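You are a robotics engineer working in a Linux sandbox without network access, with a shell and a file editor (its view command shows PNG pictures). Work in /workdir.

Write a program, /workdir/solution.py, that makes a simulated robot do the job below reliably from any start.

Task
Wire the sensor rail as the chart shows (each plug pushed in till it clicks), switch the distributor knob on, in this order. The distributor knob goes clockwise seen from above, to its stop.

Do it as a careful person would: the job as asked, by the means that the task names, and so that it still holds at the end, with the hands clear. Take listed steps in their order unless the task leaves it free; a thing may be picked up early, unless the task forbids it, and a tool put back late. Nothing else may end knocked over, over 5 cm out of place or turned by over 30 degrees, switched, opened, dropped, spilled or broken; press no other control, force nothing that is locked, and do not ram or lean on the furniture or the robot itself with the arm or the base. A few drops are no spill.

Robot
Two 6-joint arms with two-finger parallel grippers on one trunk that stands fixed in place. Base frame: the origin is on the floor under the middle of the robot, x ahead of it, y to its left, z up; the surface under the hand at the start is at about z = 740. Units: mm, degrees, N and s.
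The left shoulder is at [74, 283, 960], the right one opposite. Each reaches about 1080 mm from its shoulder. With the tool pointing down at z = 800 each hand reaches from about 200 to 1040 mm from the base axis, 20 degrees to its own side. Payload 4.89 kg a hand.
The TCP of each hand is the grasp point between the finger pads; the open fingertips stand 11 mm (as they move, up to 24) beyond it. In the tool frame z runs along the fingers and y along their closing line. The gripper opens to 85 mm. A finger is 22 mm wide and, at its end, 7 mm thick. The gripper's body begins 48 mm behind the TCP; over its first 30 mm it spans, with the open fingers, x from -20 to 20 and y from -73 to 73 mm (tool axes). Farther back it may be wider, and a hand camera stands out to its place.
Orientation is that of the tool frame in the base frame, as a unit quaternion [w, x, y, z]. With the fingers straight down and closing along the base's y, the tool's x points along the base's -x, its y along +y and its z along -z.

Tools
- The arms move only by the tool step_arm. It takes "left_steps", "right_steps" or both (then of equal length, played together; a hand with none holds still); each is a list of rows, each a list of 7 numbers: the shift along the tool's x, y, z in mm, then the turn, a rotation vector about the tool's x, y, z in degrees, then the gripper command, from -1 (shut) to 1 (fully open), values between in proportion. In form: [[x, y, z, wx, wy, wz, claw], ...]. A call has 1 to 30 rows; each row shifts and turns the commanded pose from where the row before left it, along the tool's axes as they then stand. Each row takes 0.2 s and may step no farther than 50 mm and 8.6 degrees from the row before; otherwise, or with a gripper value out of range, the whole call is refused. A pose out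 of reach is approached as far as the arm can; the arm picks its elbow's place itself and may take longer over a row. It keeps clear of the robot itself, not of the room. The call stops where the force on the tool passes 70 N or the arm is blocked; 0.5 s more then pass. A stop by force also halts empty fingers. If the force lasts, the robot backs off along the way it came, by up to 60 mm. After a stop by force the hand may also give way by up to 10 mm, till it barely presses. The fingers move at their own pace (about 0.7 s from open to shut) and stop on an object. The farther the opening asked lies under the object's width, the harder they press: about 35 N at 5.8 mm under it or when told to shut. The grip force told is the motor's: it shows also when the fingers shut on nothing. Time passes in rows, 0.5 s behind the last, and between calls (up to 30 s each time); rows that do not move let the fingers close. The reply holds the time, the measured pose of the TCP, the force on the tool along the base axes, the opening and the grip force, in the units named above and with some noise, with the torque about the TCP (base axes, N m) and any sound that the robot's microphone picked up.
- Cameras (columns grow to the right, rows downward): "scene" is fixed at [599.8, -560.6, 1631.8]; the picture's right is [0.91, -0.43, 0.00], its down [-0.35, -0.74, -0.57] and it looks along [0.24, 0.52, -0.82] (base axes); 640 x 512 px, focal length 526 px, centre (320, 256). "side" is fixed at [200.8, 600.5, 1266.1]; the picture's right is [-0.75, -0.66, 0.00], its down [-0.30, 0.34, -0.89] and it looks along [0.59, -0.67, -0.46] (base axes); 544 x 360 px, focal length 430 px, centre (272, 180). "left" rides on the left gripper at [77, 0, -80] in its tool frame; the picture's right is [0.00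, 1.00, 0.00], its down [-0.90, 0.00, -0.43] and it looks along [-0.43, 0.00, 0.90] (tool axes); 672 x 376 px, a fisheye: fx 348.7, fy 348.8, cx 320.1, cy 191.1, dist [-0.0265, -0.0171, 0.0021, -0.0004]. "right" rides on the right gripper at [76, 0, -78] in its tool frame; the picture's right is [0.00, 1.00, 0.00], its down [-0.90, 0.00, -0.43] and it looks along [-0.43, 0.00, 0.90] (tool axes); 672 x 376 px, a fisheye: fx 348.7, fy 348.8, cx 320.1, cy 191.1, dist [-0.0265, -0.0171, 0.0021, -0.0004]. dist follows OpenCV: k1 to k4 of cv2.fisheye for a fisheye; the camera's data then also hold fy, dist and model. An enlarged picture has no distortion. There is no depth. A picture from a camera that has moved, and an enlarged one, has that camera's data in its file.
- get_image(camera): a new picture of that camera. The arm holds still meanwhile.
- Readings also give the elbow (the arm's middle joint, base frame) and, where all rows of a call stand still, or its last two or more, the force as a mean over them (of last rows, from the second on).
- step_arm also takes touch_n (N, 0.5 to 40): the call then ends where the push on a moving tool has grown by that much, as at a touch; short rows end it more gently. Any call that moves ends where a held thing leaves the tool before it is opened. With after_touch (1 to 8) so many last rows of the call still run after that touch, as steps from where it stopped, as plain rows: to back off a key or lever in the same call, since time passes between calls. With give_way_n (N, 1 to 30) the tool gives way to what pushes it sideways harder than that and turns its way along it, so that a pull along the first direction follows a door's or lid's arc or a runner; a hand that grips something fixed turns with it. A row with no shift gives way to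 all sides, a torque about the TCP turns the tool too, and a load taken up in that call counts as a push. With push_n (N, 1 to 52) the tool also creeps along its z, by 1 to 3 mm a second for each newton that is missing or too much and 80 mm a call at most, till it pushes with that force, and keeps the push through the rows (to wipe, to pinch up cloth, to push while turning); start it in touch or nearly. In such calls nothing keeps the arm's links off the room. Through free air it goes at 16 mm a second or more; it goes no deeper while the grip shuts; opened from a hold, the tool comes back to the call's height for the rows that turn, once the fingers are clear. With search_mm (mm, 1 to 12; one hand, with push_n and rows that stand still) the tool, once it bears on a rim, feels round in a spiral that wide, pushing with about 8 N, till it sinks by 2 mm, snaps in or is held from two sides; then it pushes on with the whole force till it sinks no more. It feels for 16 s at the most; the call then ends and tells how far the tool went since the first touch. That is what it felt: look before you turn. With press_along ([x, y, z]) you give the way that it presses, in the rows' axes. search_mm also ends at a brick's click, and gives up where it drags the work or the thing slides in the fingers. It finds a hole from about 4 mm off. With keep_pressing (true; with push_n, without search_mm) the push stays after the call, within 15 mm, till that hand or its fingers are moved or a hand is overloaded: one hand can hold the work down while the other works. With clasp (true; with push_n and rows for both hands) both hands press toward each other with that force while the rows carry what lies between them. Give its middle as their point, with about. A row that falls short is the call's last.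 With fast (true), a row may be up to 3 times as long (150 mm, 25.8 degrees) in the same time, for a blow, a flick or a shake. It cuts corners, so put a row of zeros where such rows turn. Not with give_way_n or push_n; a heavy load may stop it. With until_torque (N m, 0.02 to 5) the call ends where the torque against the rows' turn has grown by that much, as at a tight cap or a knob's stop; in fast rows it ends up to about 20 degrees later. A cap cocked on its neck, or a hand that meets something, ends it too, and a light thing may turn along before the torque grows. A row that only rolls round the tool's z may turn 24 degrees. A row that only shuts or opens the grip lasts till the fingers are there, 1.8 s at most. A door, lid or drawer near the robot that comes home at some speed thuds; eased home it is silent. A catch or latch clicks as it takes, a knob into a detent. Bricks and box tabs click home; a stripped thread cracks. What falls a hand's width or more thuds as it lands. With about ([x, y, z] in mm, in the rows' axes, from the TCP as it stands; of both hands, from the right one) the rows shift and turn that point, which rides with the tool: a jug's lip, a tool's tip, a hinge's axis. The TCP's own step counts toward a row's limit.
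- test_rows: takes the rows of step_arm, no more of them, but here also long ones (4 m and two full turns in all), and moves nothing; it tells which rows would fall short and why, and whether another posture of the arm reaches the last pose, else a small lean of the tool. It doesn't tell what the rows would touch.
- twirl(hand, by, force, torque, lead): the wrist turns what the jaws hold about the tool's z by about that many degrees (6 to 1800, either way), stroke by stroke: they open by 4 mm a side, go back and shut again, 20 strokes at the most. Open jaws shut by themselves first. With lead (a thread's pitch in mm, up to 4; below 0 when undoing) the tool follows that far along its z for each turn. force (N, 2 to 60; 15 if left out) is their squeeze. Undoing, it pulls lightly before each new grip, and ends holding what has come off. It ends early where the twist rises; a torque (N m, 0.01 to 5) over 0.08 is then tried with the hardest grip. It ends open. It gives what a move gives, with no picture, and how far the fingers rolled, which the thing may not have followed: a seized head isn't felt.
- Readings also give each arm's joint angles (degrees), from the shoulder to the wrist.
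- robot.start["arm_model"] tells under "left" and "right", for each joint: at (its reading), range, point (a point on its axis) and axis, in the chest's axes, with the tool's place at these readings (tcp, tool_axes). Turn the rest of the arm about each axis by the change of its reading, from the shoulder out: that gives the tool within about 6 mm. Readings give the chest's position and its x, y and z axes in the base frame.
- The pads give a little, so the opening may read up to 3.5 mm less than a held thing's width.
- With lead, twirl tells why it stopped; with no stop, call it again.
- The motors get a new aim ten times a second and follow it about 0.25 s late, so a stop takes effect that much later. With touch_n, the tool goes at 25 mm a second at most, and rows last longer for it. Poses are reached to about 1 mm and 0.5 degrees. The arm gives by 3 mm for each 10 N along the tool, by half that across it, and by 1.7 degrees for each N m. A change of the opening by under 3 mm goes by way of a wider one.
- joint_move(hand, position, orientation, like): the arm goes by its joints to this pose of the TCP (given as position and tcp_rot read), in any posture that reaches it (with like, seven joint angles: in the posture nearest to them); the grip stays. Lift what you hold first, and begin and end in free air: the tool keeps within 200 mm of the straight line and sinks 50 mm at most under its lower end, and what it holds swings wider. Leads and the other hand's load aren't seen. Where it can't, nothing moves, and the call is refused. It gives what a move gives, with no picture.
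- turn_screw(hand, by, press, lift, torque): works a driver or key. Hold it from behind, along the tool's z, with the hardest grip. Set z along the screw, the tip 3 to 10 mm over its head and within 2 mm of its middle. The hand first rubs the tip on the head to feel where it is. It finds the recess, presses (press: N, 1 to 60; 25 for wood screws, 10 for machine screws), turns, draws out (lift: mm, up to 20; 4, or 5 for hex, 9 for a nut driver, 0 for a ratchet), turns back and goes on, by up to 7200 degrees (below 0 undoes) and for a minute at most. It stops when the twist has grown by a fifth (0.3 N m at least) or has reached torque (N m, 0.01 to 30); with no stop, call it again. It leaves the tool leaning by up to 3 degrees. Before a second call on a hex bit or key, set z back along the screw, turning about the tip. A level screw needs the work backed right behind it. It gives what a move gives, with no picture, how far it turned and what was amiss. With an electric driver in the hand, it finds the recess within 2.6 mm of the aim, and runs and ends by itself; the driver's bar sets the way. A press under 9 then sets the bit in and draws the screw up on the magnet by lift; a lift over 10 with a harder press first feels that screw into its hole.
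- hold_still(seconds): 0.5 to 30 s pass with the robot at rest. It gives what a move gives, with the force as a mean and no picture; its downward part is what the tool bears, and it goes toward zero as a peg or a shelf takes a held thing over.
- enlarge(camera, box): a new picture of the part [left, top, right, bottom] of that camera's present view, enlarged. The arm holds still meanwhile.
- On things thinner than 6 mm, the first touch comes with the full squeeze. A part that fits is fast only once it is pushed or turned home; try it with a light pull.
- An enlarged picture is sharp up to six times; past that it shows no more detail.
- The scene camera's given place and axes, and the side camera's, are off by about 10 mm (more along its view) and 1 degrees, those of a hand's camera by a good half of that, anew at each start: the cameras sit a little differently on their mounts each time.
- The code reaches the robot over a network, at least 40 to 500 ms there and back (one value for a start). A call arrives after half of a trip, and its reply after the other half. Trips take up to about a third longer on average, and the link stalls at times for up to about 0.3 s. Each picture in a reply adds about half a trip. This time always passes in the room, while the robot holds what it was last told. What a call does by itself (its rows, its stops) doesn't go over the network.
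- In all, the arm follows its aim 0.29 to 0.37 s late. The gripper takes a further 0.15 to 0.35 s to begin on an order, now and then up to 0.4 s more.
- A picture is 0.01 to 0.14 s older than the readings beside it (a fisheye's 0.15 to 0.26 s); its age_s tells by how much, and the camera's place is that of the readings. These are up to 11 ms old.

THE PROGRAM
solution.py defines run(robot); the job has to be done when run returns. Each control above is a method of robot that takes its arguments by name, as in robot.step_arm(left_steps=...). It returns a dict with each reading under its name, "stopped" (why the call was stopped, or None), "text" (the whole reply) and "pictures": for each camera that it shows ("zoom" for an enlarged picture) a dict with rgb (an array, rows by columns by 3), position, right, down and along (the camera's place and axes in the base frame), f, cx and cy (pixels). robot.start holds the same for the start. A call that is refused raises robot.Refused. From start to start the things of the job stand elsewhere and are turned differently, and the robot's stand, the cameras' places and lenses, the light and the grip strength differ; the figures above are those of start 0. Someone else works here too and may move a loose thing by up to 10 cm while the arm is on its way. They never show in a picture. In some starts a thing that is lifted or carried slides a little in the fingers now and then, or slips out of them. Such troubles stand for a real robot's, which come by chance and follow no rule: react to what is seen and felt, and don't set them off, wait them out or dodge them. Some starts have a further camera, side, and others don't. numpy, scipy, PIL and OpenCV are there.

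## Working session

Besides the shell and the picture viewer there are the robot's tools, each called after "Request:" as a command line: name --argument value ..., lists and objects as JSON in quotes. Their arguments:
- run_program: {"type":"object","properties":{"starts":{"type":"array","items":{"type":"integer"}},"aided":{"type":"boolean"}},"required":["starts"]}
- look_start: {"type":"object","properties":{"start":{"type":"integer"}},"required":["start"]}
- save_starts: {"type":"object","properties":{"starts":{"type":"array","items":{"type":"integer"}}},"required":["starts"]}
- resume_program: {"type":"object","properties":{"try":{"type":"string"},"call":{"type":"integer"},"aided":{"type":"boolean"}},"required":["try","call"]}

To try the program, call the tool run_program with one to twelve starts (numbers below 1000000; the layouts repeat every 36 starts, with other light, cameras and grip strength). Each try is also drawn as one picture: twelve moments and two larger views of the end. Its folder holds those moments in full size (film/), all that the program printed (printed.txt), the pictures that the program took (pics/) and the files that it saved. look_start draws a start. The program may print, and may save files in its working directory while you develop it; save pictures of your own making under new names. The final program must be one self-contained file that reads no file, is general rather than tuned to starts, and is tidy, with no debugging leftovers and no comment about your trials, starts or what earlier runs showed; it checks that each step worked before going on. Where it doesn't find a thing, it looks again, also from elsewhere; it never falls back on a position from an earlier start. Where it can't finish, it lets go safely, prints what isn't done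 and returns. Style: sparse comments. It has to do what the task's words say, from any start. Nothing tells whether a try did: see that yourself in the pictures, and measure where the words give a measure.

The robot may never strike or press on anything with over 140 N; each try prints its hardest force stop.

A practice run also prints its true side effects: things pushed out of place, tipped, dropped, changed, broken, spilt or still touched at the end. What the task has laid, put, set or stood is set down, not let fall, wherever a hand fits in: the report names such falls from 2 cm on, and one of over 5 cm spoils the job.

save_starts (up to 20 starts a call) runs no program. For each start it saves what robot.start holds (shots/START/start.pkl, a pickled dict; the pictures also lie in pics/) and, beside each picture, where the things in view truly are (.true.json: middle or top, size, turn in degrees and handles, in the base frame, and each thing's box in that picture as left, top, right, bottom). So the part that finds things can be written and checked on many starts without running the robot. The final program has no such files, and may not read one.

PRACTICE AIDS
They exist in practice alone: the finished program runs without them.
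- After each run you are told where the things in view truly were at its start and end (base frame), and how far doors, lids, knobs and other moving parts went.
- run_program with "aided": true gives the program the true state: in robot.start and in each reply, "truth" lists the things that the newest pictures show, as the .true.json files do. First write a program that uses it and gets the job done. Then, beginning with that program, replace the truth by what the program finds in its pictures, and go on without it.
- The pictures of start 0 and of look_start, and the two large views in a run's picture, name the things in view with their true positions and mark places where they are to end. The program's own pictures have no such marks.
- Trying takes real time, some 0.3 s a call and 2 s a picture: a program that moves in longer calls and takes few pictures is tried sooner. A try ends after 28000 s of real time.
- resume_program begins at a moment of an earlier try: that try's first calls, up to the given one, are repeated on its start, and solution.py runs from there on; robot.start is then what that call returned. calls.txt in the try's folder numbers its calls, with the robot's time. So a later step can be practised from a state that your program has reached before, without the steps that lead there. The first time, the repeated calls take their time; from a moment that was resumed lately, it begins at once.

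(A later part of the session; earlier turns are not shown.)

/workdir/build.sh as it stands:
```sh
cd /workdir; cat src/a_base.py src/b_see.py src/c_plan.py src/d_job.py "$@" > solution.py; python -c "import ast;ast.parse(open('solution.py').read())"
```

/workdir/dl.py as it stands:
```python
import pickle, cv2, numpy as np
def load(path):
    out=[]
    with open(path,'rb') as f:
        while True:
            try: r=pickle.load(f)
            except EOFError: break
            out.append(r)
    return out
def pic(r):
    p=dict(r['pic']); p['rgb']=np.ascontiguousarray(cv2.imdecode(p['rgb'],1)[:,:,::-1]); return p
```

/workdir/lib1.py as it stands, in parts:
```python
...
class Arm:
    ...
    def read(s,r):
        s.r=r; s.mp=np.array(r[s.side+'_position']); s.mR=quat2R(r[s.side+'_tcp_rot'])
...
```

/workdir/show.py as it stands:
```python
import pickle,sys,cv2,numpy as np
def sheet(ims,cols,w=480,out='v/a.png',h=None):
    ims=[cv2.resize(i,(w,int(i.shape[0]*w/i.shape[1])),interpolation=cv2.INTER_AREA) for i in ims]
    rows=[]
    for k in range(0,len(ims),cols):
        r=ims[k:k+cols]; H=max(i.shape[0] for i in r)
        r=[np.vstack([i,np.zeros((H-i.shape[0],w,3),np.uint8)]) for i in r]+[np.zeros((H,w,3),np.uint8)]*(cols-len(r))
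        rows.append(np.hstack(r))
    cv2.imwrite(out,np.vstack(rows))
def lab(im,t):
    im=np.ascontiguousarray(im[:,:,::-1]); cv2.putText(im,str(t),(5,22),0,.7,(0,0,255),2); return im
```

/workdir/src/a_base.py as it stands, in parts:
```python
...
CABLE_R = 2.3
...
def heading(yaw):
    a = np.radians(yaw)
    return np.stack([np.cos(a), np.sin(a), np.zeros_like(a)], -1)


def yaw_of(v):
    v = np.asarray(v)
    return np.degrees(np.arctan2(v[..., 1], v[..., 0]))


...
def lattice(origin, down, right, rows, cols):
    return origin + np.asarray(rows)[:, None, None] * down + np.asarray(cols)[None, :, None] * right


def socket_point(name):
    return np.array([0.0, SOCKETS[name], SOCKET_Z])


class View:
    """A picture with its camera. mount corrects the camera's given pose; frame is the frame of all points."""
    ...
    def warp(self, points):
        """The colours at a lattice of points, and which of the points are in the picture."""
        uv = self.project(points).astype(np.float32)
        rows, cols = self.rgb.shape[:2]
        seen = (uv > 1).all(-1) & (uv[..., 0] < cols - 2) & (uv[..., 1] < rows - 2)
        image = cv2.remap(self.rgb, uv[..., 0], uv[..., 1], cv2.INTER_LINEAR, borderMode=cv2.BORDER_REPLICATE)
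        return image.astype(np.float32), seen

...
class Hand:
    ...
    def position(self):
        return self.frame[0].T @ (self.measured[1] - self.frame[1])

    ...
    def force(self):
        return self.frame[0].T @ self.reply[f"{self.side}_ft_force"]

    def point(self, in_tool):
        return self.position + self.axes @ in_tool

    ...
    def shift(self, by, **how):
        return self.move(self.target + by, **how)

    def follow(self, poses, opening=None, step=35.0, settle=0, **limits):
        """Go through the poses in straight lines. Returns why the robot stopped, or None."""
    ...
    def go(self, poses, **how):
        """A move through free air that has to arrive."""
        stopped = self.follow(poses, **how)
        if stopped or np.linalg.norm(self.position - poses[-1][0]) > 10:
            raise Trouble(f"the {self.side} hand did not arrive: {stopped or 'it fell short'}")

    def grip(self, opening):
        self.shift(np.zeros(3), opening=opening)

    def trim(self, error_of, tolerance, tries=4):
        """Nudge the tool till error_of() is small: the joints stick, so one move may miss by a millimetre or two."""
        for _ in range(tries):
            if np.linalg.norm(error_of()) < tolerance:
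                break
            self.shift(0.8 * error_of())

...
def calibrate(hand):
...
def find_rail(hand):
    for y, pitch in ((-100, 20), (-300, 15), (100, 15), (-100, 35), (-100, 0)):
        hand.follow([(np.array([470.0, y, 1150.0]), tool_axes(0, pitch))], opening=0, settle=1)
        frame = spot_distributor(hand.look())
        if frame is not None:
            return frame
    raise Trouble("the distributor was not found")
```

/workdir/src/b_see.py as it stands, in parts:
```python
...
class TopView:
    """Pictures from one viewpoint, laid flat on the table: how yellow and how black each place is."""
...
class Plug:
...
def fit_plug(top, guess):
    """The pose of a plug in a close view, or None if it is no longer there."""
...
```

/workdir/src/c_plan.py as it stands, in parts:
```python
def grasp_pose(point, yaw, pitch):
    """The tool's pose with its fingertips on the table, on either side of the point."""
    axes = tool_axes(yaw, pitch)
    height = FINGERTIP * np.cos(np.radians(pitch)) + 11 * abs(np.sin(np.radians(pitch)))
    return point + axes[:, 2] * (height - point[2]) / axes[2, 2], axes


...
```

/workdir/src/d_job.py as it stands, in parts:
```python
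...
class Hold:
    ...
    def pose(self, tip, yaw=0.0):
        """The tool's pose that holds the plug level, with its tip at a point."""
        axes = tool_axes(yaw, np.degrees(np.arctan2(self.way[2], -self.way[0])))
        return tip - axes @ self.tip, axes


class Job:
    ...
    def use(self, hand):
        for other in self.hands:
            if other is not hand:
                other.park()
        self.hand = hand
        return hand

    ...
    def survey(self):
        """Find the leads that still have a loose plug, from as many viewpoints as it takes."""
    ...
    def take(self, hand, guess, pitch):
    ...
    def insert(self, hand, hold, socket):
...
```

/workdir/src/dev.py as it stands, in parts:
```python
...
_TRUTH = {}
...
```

View /workdir/v/b.png

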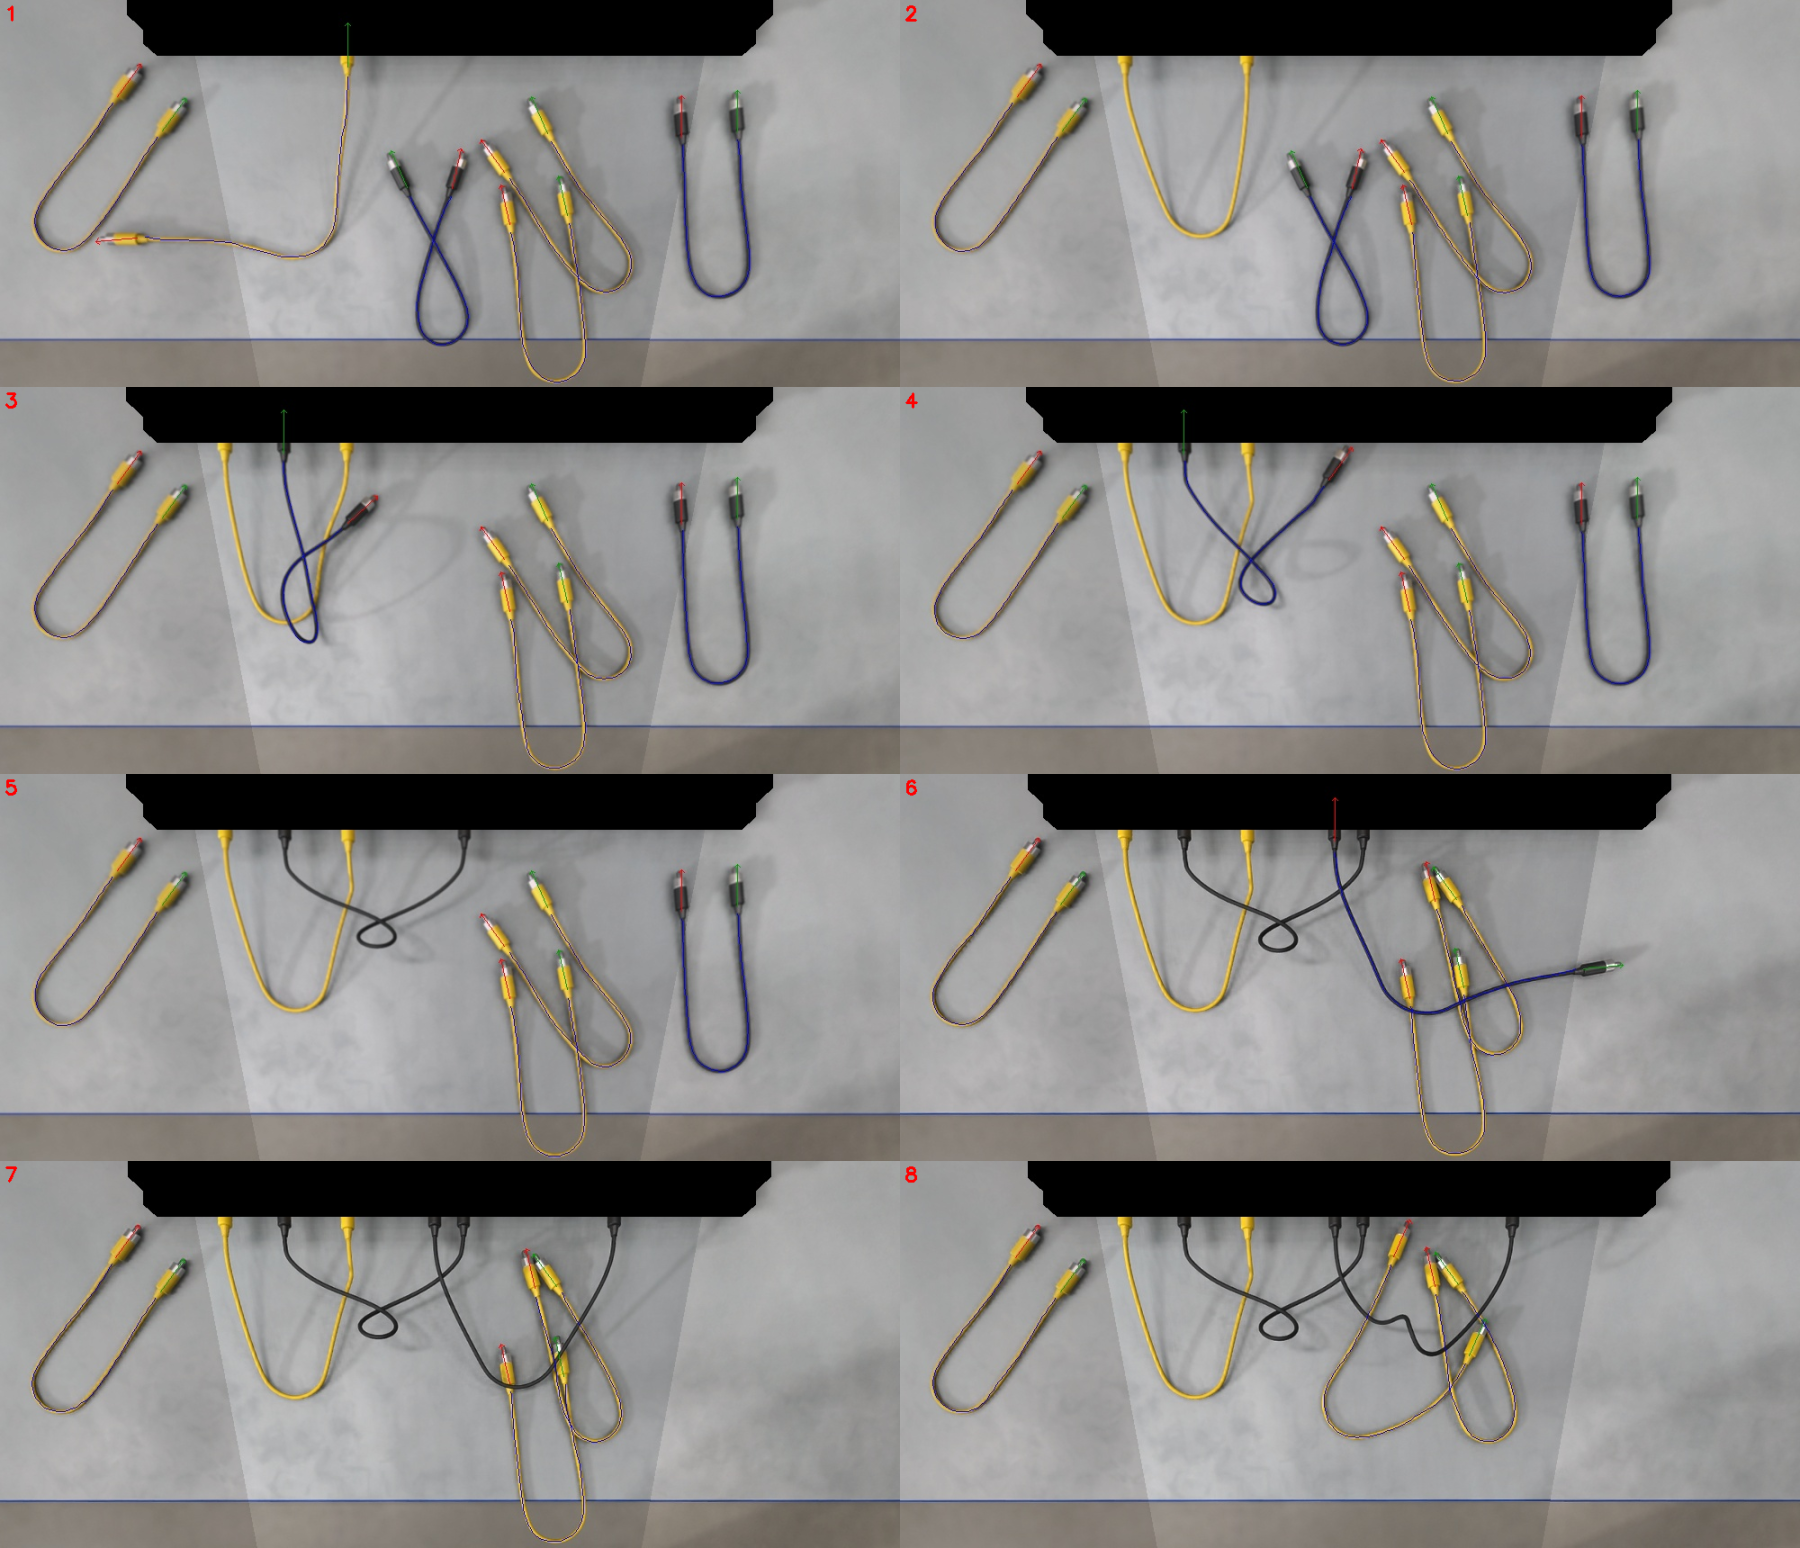

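View /workdir/v/a.png

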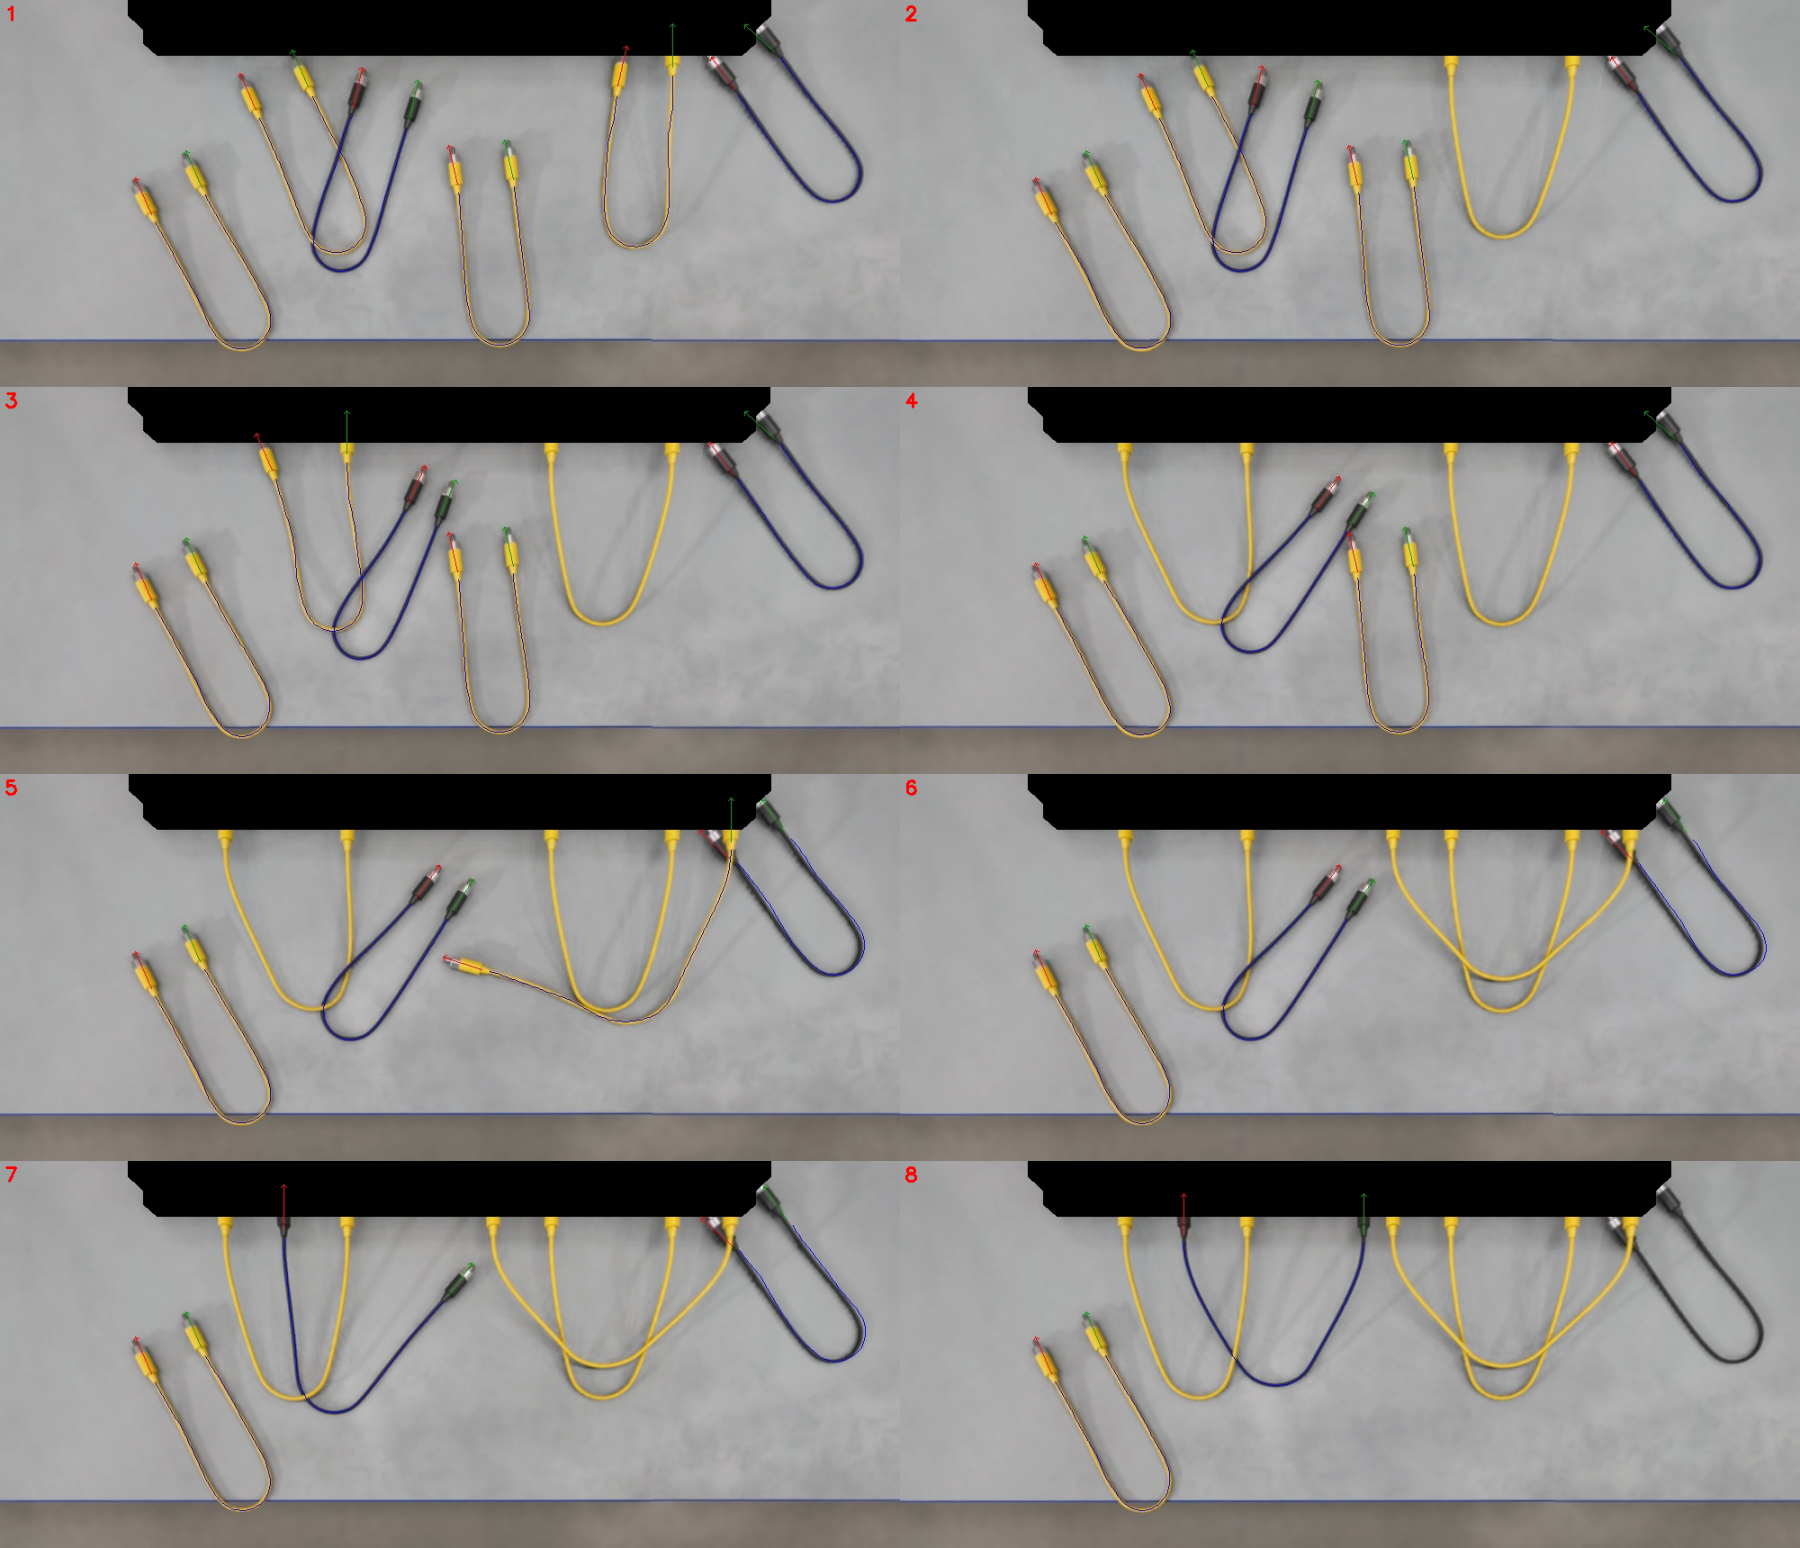

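```bash
cd /workdir; cat > src/x_lift.py <<'E'


def snap(job, tag):
    for cam in ('side', 'scene'):
        box = [130, 110, 420, 340] if cam == 'side' else [120, 60, 480, 420]
        p = job.robot.enlarge(camera=cam, box=box)['pictures']['zoom']
        cv2.imwrite(f'x_{cam}_{tag}.jpg', p['rgb'][:, :, ::-1])
    t = _TRUTH.get('t') or []
    print(tag, job.hand.force.round(1), [np.round(np.array(o.get('middle')) - [840, -50, 740]).astype(int).tolist() for o in t if 'yellow plug' in str(o.get('name', o.get('what'))) and o['middle'][1] > 30])


def run(robot):
    job = Job(robot)
    L = job.hands[0]
    L.frame = find_rail(job.use(job.hands[1]))
    calibrate(job.use(L))
    job.hands[1].frame = L.frame
    job.hands_near = lambda p: [L]
    job.survey()
    lead = min(job.leads, key=lambda l: abs(l.ends[1].position[1] - 134))
    plug = lead.ends[1]
    hold = job.take(L, plug, 15)
    tip = np.array([-110., 120, 0])
    for i, h in enumerate((60, 100, 140, 180, 240, 180, 120, 80, 45)):
        L.go([hold.pose(tip + h * Z)], step=10, settle=4)
        snap(job, f'{i}_{h}')
    job.insert(L, hold, 'PORT 1')
    snap(job, 'a_in')
    job.survey()
    # cable grasp on the right-most reachable free yellow lead
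    lead = max((l for l in job.leads if len(l.loose) == 2), key=lambda l: l.ends[0].position[1])
    p, way = lead.path[14], lead.path[12] - lead.path[16]
    p = p * [1, 1, 0] + CABLE_R * Z
    pos, axes = grasp_pose(p, yaw_of(way), 0)
    L.go([(pos + 120 * Z, axes), (pos + 8 * Z, axes)], opening=18)
    print(L.shift(-12 * Z, step=1, touch_n=4), L.position - pos)
    L.grip(0); print('cable', L.opening, L.reply['left_gripper_force'])
    L.shift(10 * Z); snap(job, 'b_cable')
    print(L.shift(np.array([-80, 40, 0.]), step=15), L.opening); snap(job, 'c_cable')
    print(L.shift(np.array([0, 0, 100.]), step=15), L.opening); snap(job, 'd_cable')
    print(L.shift(np.array([0, 0, -108.]), step=15), L.opening)
    L.grip(18); L.shift(100 * Z)
    job.survey()
    # pull test
    pos, axes = hold.pose(socket_point('PORT 1') + 9.5 * X)
    L.go([(pos + 100 * Z, axes), (pos, axes)], opening=24, step=15)
    L.grip(0); print('seated', L.opening)
    for k in range(12):
        L.shift(-1 * X, settle=2); print(k, (L.position - pos).round(1), L.force.round(1), L.heard[-20:]); L.heard = ''
    mouth = socket_point('PORT 1')
    for off in ((0, 2.), (0, -2.), (2.5, 0), (0, 3.5), (0, -3.5)):
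        L.go([hold.pose(mouth - 7 * X)], step=5)
        L.trim(lambda: (mouth + [0, *off] - L.point(hold.tip)) * [0, 1, 1], 0.5)
        L.heard = ''
        L.shift(24 * X, step=1, touch_n=17)
        print(off, (L.point(hold.tip) - mouth).round(1), L.force.round(1), L.heard)
        if 'snap' not in L.heard:
            t = L.reply['clock']
            L.follow([], settle=3, push_n=18, search_mm=5, press_along=list(L.axes.T @ X))
            print('  search', (L.point(hold.tip) - mouth).round(1), L.force.round(1), L.heard, L.reply['stopped'], L.reply['clock'] - t)
            L.aim = L.measured
        L.shift(-20 * X, step=3)
E
./build.sh src/x_lift.py src/dev.py; python - <<'E'
import json
print(json.load(open('/workdir/shots/0/pics/000_scene.true.json')).__class__, str(json.load(open('/workdir/shots/0/pics/000_scene.true.json')))[:400])
E
```

```text
<class 'dict'> {'time_s': 0.0, 'things': [{'name': 'yellow lead', 'centre': [594.0, 86.0, 743.0], 'corners': [[531.0, 48.0, 742.0], [693.0, 80.0, 747.0], [677.0, 135.0, 747.0], [519.0, 89.0, 742.0]], 'top_z': 747.0, 'box': [150, 244, 236, 305]}, {'name': 'yellow plug', 'centre': [701.0, 141.0, 747.0], 'size': [14.0, 14.0, 54.0], 'yaw': -74.0, 'tilt': 90, 'foot_top_z': [740.0, 754.0], 'box': [219, 231, 241, 245]}
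```

```bash
cd /workdir; python - <<'E'
s=open('src/x_lift.py').read()
a=s.index("    print(tag,"); b=s.index("def run")
s=s[:a]+"    print(tag, job.hand.force.round(1), [np.round(np.array(o['centre']) - [840, -50, 740]).astype(int).tolist() + [o.get('tilt')] for o in t if o['name'] == 'yellow plug' and o['centre'][1] > 30])\n\n\n"+s[b:]
open('src/x_lift.py','w').write(s)
E
./build.sh src/x_lift.py src/dev.py
```

```text
(no output)
```

Request:
run_program --starts '[0]' --aided true

```text
start 0: the program ran to its end; ended at 250 s after 136 calls; force stops 0; side effects: io lead b is still touched; picture: runs/010_start0/film.png
truly, at the start (base frame, mm): yellow lead middle [594.0, 86.0, 743.0]; yellow plug middle [701.0, 141.0, 747.0], turned -74.0 degrees; yellow plug middle [718.0, 84.0, 747.0], turned 92.0 degrees; yellow lead middle [645.0, -193.0, 744.0]; yellow plug middle [720.0, -102.0, 747.0], turned 125.0 degrees; yellow plug middle [765.0, -150.0, 747.0], turned 120.0 degrees; black lead middle [594.0, -36.0, 745.0]; black plug middle [704.0, 6.0, 747.0], turned -64.0 degrees; black plug middle [704.0, -57.0, 748.0], turned 107.0 degrees; black lead middle [649.0, -347.0, 743.0]; black plug middle [763.0, -306.0, 747.0], turned 74.0 degrees; black plug middle [769.0, -368.0, 747.0], turned -67.0 degrees; yellow lead middle [691.0, 352.0, 743.0]; yellow plug middle [804.0, 307.0, 747.0], turned 32.0 degrees; yellow plug middle [767.0, 257.0, 747.0], turned -109.0 degrees; yellow lead middle [554.0, -163.0, 743.0]
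truly, at the end (base frame, mm): yellow lead middle [682.0, 83.0, 754.0]; yellow plug middle [788.0, 157.0, 747.0], turned -72.0 degrees; yellow plug middle [803.0, 55.0, 785.0], turned -89.0 degrees; yellow lead middle [645.0, -193.0, 744.0]; yellow plug middle [720.0, -102.0, 747.0], turned 125.0 degrees; yellow plug middle [765.0, -150.0, 747.0], turned 120.0 degrees; black lead middle [594.0, -36.0, 745.0]; black plug middle [704.0, 6.0, 747.0], turned -64.0 degrees; black plug middle [704.0, -57.0, 748.0], turned 107.0 degrees; black lead middle [649.0, -347.0, 743.0]; black plug middle [763.0, -306.0, 747.0], turned 74.0 degrees; black plug middle [769.0, -368.0, 747.0], turned -67.0 degrees; yellow lead middle [618.0, 387.0, 743.0]; yellow plug middle [726.0, 348.0, 747.0], turned -128.0 degrees; yellow plug middle [710.0, 304.0, 747.0], turned -12.0 degrees; yellow lead middle [554.0, -163.0, 743.0]
 357, 7, 90], [-73, 307, 7, 90]]
4_240 [ 0.8 -0.7  0. ] [[-104, 152, 11, 73], [-135, 119, 240, 91], [-36, 357, 7, 90], [-73, 307, 7, 90]]
5_180 [ 0.  -0.3  0.6] [[-99, 166, 7, 90], [-136, 120, 181, 91], [-36, 357, 7, 90], [-73, 307, 7, 90]]
6_120 [ 0.2  1.4 -0.5] [[-99, 165, 7, 90], [-137, 121, 120, 91], [-36, 357, 7, 90], [-73, 307, 7, 90]]
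7_80 [ 0.3 -0.3 -0.3] [[-102, 162, 7, 90], [-136, 120, 80, 91], [-36, 357, 7, 90], [-73, 307, 7, 90]]
8_45 [-0.4  0.1  0.2] [[-102, 162, 7, 90], [-136, 119, 44, 91], [-36, 357, 7, 90], [-73, 307, 7, 90]]
  insert PORT 1 [ 9.9  0.4 -0.3] heard: snap
a_in [-0.3 -0.   0.5] [[-73, 194, 7, 90], [-17, 105, 45, 91], [-36, 357, 7, 90], [-73, 307, 7, 90]]
S1 t=113 views 1 leads 6/6 doubt [5, 11, 5, 0, -1, -2]
stopped in row 9 (left hand): the force on the tool changed by as much as was asked; the commanded pose now lies on the row's line, as far along as the tool got [ 0.24562195 -0.37123522  0.93465854]
cable 3.5 35.0
b_cable [-1.  -0.6 -0.1] [[-73, 194, 7, 90], [-17, 105, 45, 91], [-36, 358, 9, 82], [-74, 305, 7, 90]]
None 3.5
c_cable [-0.2 -0.  -0.3] [[-73, 194, 7, 90], [-17, 105, 45, 91], [-114, 402, 9, 83], [-117, 341, 7, 90]]
None 3.5
d_cable [ 1.  -0.5 -0.2] [[-73, 194, 7, 90], [-17, 105, 45, 91], [-124, 410, 77, 45], [-128, 339, 7, 90]]
None 3.5
S2 t=146 views 1 leads 6/6 doubt [5, 10, 1, -1, -1, 4]
seated 13.7
0 [-1.3  0.8  0. ] [ 3.8 -1.4  0.2] heard: snap
1 [-1.4  0.9 -0.1] [ 7.3 -2.8 -0.6] 
2 [-2.2  0.7 -0.3] [ 8.9 -2.1  0.3] 
3 [-3.2  0.7 -0.4] [ 8.6 -2.6 -0.6] 
4 [-4.1  0.8 -0.4] [ 9.4 -1.5  0.3] 
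5 [-5.2  0.7 -0.3] [ 9.6 -1.9 -0.4] 
6 [-8.7  0.8 -0.1] [ 0.3 -3.3  0.6] 
7 [-9.5  0.8  0. ] [-0.2 -1.4 -0.8] heard: pop
8 [-10.3   0.8  -0.3] [ 0.8 -2.1  2.2] 
9 [-12.    0.3  -0.9] [-0.8  0.2 -0.2] 
10 [-12.9   0.9  -0.8] [-0.   0.3 -0.4] 
11 [-13.    0.9   0.1] [ 0.  -0.6 -1. ] 
(0, 2.0) [ 8.5  0.2 -0.1] [-0.2  1.  -0.9] heard: snap
(0, -2.0) [ 8.5  0.3 -1. ] [-1.3 -0.8  1.1] heard: snap
(2.5, 0) [ 8.4  0.2 -1.1] [-1.4 -3.4  2.7] heard: snap
(0, 3.5) [-0.8 -0.5  3.4] [-2.9  0.3 -0.9] 
  search [ 8.6  0.4 -0.4] [-1.1 -0.9  0.4] heard: snap stopped in row 3 (left hand): it sank and bears again, or is held from two sides; the commanded pose is now the measured one 6.799999999999983
(0, -3.5) [-0.6 -0.  -3.6] [-2.8  0.4  0.7] 
  search [ 8.6  0.1 -0.6] [-1.9 -0.3 -0.4] heard: snap stopped in row 3 (left hand): it sank and bears again, or is held from two sides; the commanded pose is now the measured one 7.800000000000011
```

```bash
cd /workdir; head -7 runs/010_start0/printed.txt; python - <<'E'
import glob
from show import *
fs=sorted(glob.glob('runs/010_start0/x_side_*.jpg'))
ims=[lab(cv2.imread(f)[:,:,::-1],f.split('side_')[1]) for f in fs if f.split('side_')[1][0] in '0234578ad']
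ims.append(cv2.imread('runs/010_start0/top01.jpg')[50:480,120:700]); ims.append(cv2.imread('runs/010_start0/top02.jpg')[50:480,120:700])
sheet(ims,4,w=450)
E
```

```text
S0 t=41 views 1 leads 6/6 doubt [9, 12, 3, 2, 2, 2]
0_60 [0.7 0.2 0.2] [[-129, 187, 7, 90], [-137, 120, 60, 90], [-36, 357, 7, 90], [-73, 307, 7, 90]]
1_100 [0.5 0.9 0. ] [[-118, 174, 7, 90], [-138, 120, 99, 90], [-36, 357, 7, 90], [-73, 307, 7, 90]]
2_140 [-0.2 -1.   0.7] [[-102, 166, 7, 90], [-137, 120, 139, 90], [-36, 357, 7, 90], [-73, 307, 7, 90]]
3_180 [-0.5 -0.6  0.1] [[-96, 150, 7, 90], [-137, 121, 180, 90], [-36, 357, 7, 90], [-73, 307, 7, 90]]
4_240 [ 0.8 -0.7  0. ] [[-104, 152, 11, 73], [-135, 119, 240, 91], [-36, 357, 7, 90], [-73, 307, 7, 90]]
5_180 [ 0.  -0.3  0.6] [[-99, 166, 7, 90], [-136, 120, 181, 91], [-36, 357, 7, 90], [-73, 307, 7, 90]]
```

View /workdir/v/a.png

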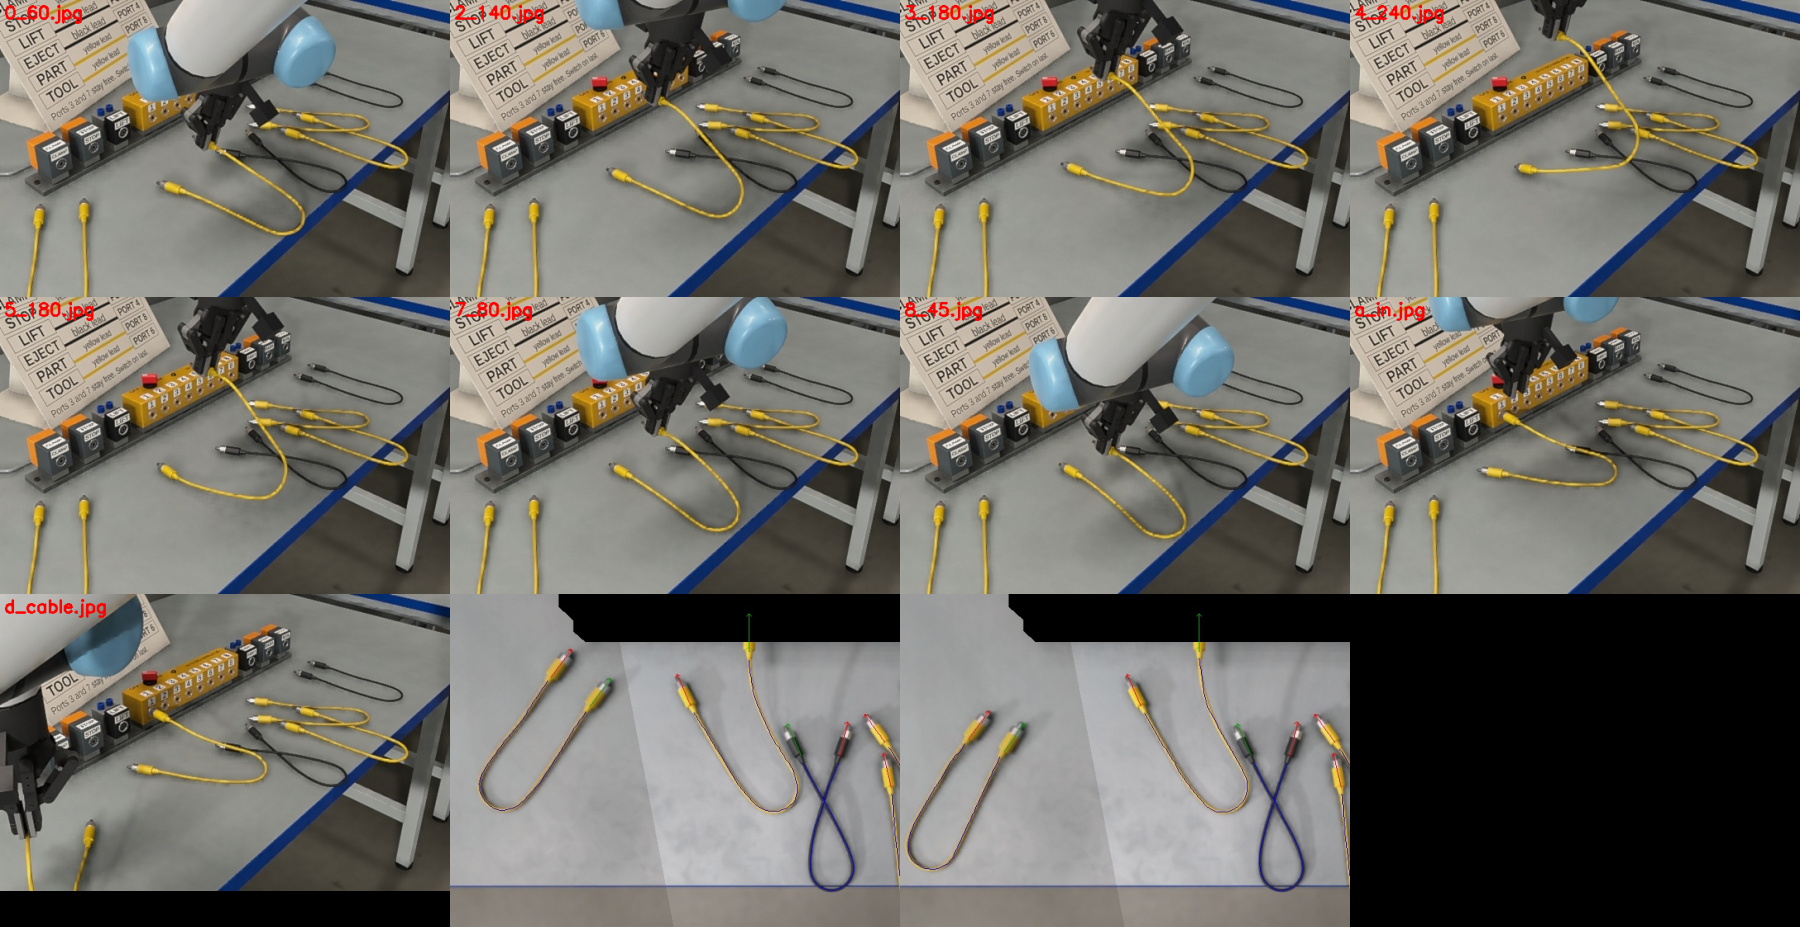

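```bash
cd /workdir; cat > t6.py <<'E'
from dl import *; from show import *
L=load('runs/009_start0/log.pkl')
R=[r for r in L if r['tag'] in('take','inspect')]
ims=[lab(pic(r)['rgb'],f"{i//3} {r['side'][0]} {r['opening']}") for i,r in enumerate(R) if i//3 in (0,2,3,4,7)]
sheet(ims,6,w=320)
E
python t6.py; grep -n "insert\|take" runs/009_start0/trace.txt | sed -n '40,52p;88,104p' | cut -c1-190
```

```text
61:98 211.6 l take<plug_in [752.5, 53.8, 766.8] F [1.8, 1.2, 3.3] o 26.3 1.0 stopped in row 10 (left hand): the force on the tool changed by as much as was asked; the commanded pose now l
62:99 213.1 l grip<take [751.9, 54.2, 767.7] F [1.3, 1.0, 5.2] o 13.5 34.8
63:101 215.3 l take<plug_in [738.6, 66.8, 833.2] F [0.4, 0.6, -0.9] o 13.5 34.8
64:102 217.8 l carry<insert [792.3, -66.6, 843.7] F [-0.3, -0.4, -1.0] o 13.5 34.7
65:103 220.6 l insert<plug_in [794.1, -65.7, 806.5] F [-5.8, 0.0, 1.0] o 13.2 34.9
66:105 222.1 l trim<insert [794.1, -65.5, 806.0] F [-6.2, -1.4, 1.3] o 13.2 34.4
67:106 223.2 l trim<insert [794.2, -64.7, 805.7] F [-5.7, -1.6, 0.5] o 13.2 34.6
68:107 228.9 l insert<plug_in [816.1, -64.8, 800.3] F [-11.9, 0.7, -3.3] o 13.2 35.0
72:114 245.1 l take<plug_in [777.4, -17.7, 879.2] F [-0.1, -0.2, 0.7] o 25.6 0.1
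73:116 247.5 l take<plug_in [778.5, -17.5, 823.5] F [-0.8, 0.5, -0.1] o 25.6 0.0
74:117 248.6 l trim<take [781.3, -16.3, 823.6] F [0.5, -0.5, 0.0] o 25.6 0.1
75:118 251.9 l take<plug_in [798.0, -26.0, 771.9] F [0.4, 0.1, -0.1] o 25.6 0.0
76:119 254.5 l take<plug_in [799.6, -26.8, 766.2] F [0.2, 0.0, 0.2] o 25.6 0.0 stopped in row 9 (left hand): the force on the tool changed by as much as was asked; the commanded pose now li
116:177 378.2 r take<plug_in [654.4, -115.1, 772.1] F [-0.8, 0.2, 0.6] o 26.5 0.0
117:178 380.9 r take<plug_in [656.0, -115.7, 767.5] F [0.7, 1.3, 2.3] o 26.0 0.1 stopped in row 9 (right hand): the force on the tool changed by as much as was asked; the commanded pose now 
118:179 382.7 r grip<take [656.4, -114.5, 767.8] F [-0.5, 0.3, 2.4] o 13.5 34.7
119:181 384.8 r take<plug_in [643.1, -118.7, 833.8] F [13.9, -0.9, -3.6] o 13.5 35.3
120:182 387.5 r carry<insert [794.1, -96.7, 844.6] F [-0.2, 0.0, 1.4] o 13.5 34.6
121:183 390.2 r insert<plug_in [794.5, -94.7, 807.2] F [-4.4, -0.4, 1.8] o 13.5 34.8
122:185 391.9 r trim<insert [794.4, -95.1, 805.8] F [-6.6, 0.7, 1.3] o 13.5 34.7
123:186 393.1 r trim<insert [794.5, -95.9, 805.1] F [-6.0, 1.6, 2.1] o 13.5 34.6
124:187 394.1 r trim<insert [794.5, -95.9, 805.0] F [-6.7, -0.2, 1.7] o 13.5 34.5
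125:188 395.3 r trim<insert [794.5, -96.0, 805.1] F [-5.9, 1.0, -0.5] o 13.5 35.1
126:189 397.9 r insert<plug_in [796.0, -95.3, 802.6] F [-1.3, -0.7, -0.1] o 13.2 34.8 stopped in row 9 (right hand): the force on the tool changed by as much as was asked; the commanded pose
127:190 415.4 r insert<plug_in [800.6, -96.0, 808.2] F [-7.4, 3.6, 0.2] o 13.2 35.1 the right tool went since the first touch: [4.7, -0.6, 5.5]
```

View /workdir/v/a.png

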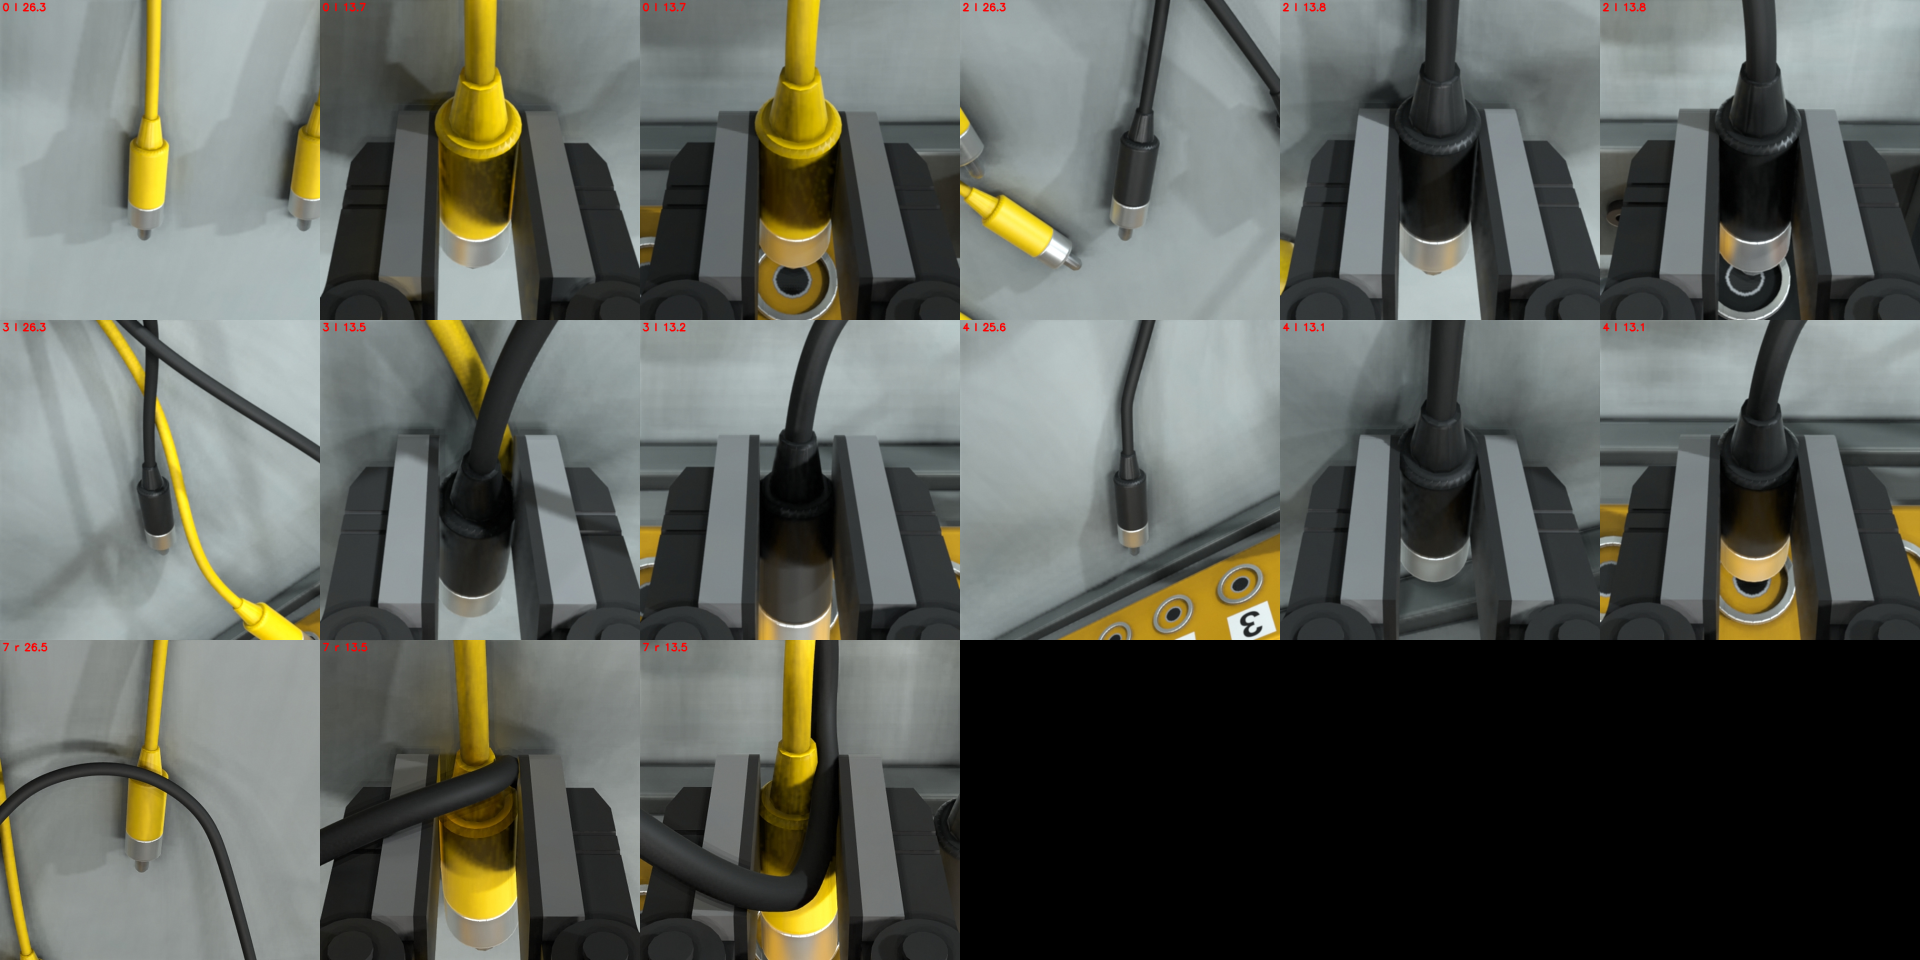

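```bash
cd /workdir; cat > t6.py <<'E'
from dl import *; from show import *
exec(''.join(open(f'src/{n}.py').read() for n in ('a_base','b_see')))
L=load('runs/009_start0/log.pkl')
R=[r for r in L if r['tag']=='take']
ims=[]
for i,g in ((0,Plug('yellow',np.array([-122,134,7.]),0)),(5,Plug('black',np.array([-77,-256,7.]),0))):
    r=R[i]; v=View(pic(r),r['mount'],r['frame']); x,y,_=g.position
    p=fit_plug(TopView([v],(x-70,x+70),(y-70,y+70),.5,7),g); print(p,v.eye-p.position)
    im,_=v.warp(lattice(p.position,-heading(p.yaw+90),heading(p.yaw),np.arange(-12,12,.05),np.arange(-40,35,.05)))
    im=np.ascontiguousarray(im.astype(np.uint8))
    for u in range(-40,35,5): cv2.line(im,((u+40)*20,0),((u+40)*20,30 if u else 60),(255,0,0),1)
    for w in (2.5,3,4,6.5,7):
        for s in (-1,1): cv2.line(im,(0,int(240+s*w*20)),(1500,int(240+s*w*20)),(255,0,0) if w!=7 else (0,0,255),1)
    ims.append(lab(im,i))
sheet(ims,1,w=1500)
E
python t6.py
```

```text
Plug(colour='yellow', position=array([-122.56420609,  134.69744646,    7.        ]), yaw=np.float64(10.1594285299965), score=np.float32(0.9638835), socket=None) [-123.92976341  -30.77378231  183.14950965]
Plug(colour='black', position=array([ -75.81595083, -256.16343686,    7.        ]), yaw=np.float64(5.019221576539559), score=np.float32(0.78742814), socket=None) [-145.04710278   -4.66685753  196.97833244]
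```

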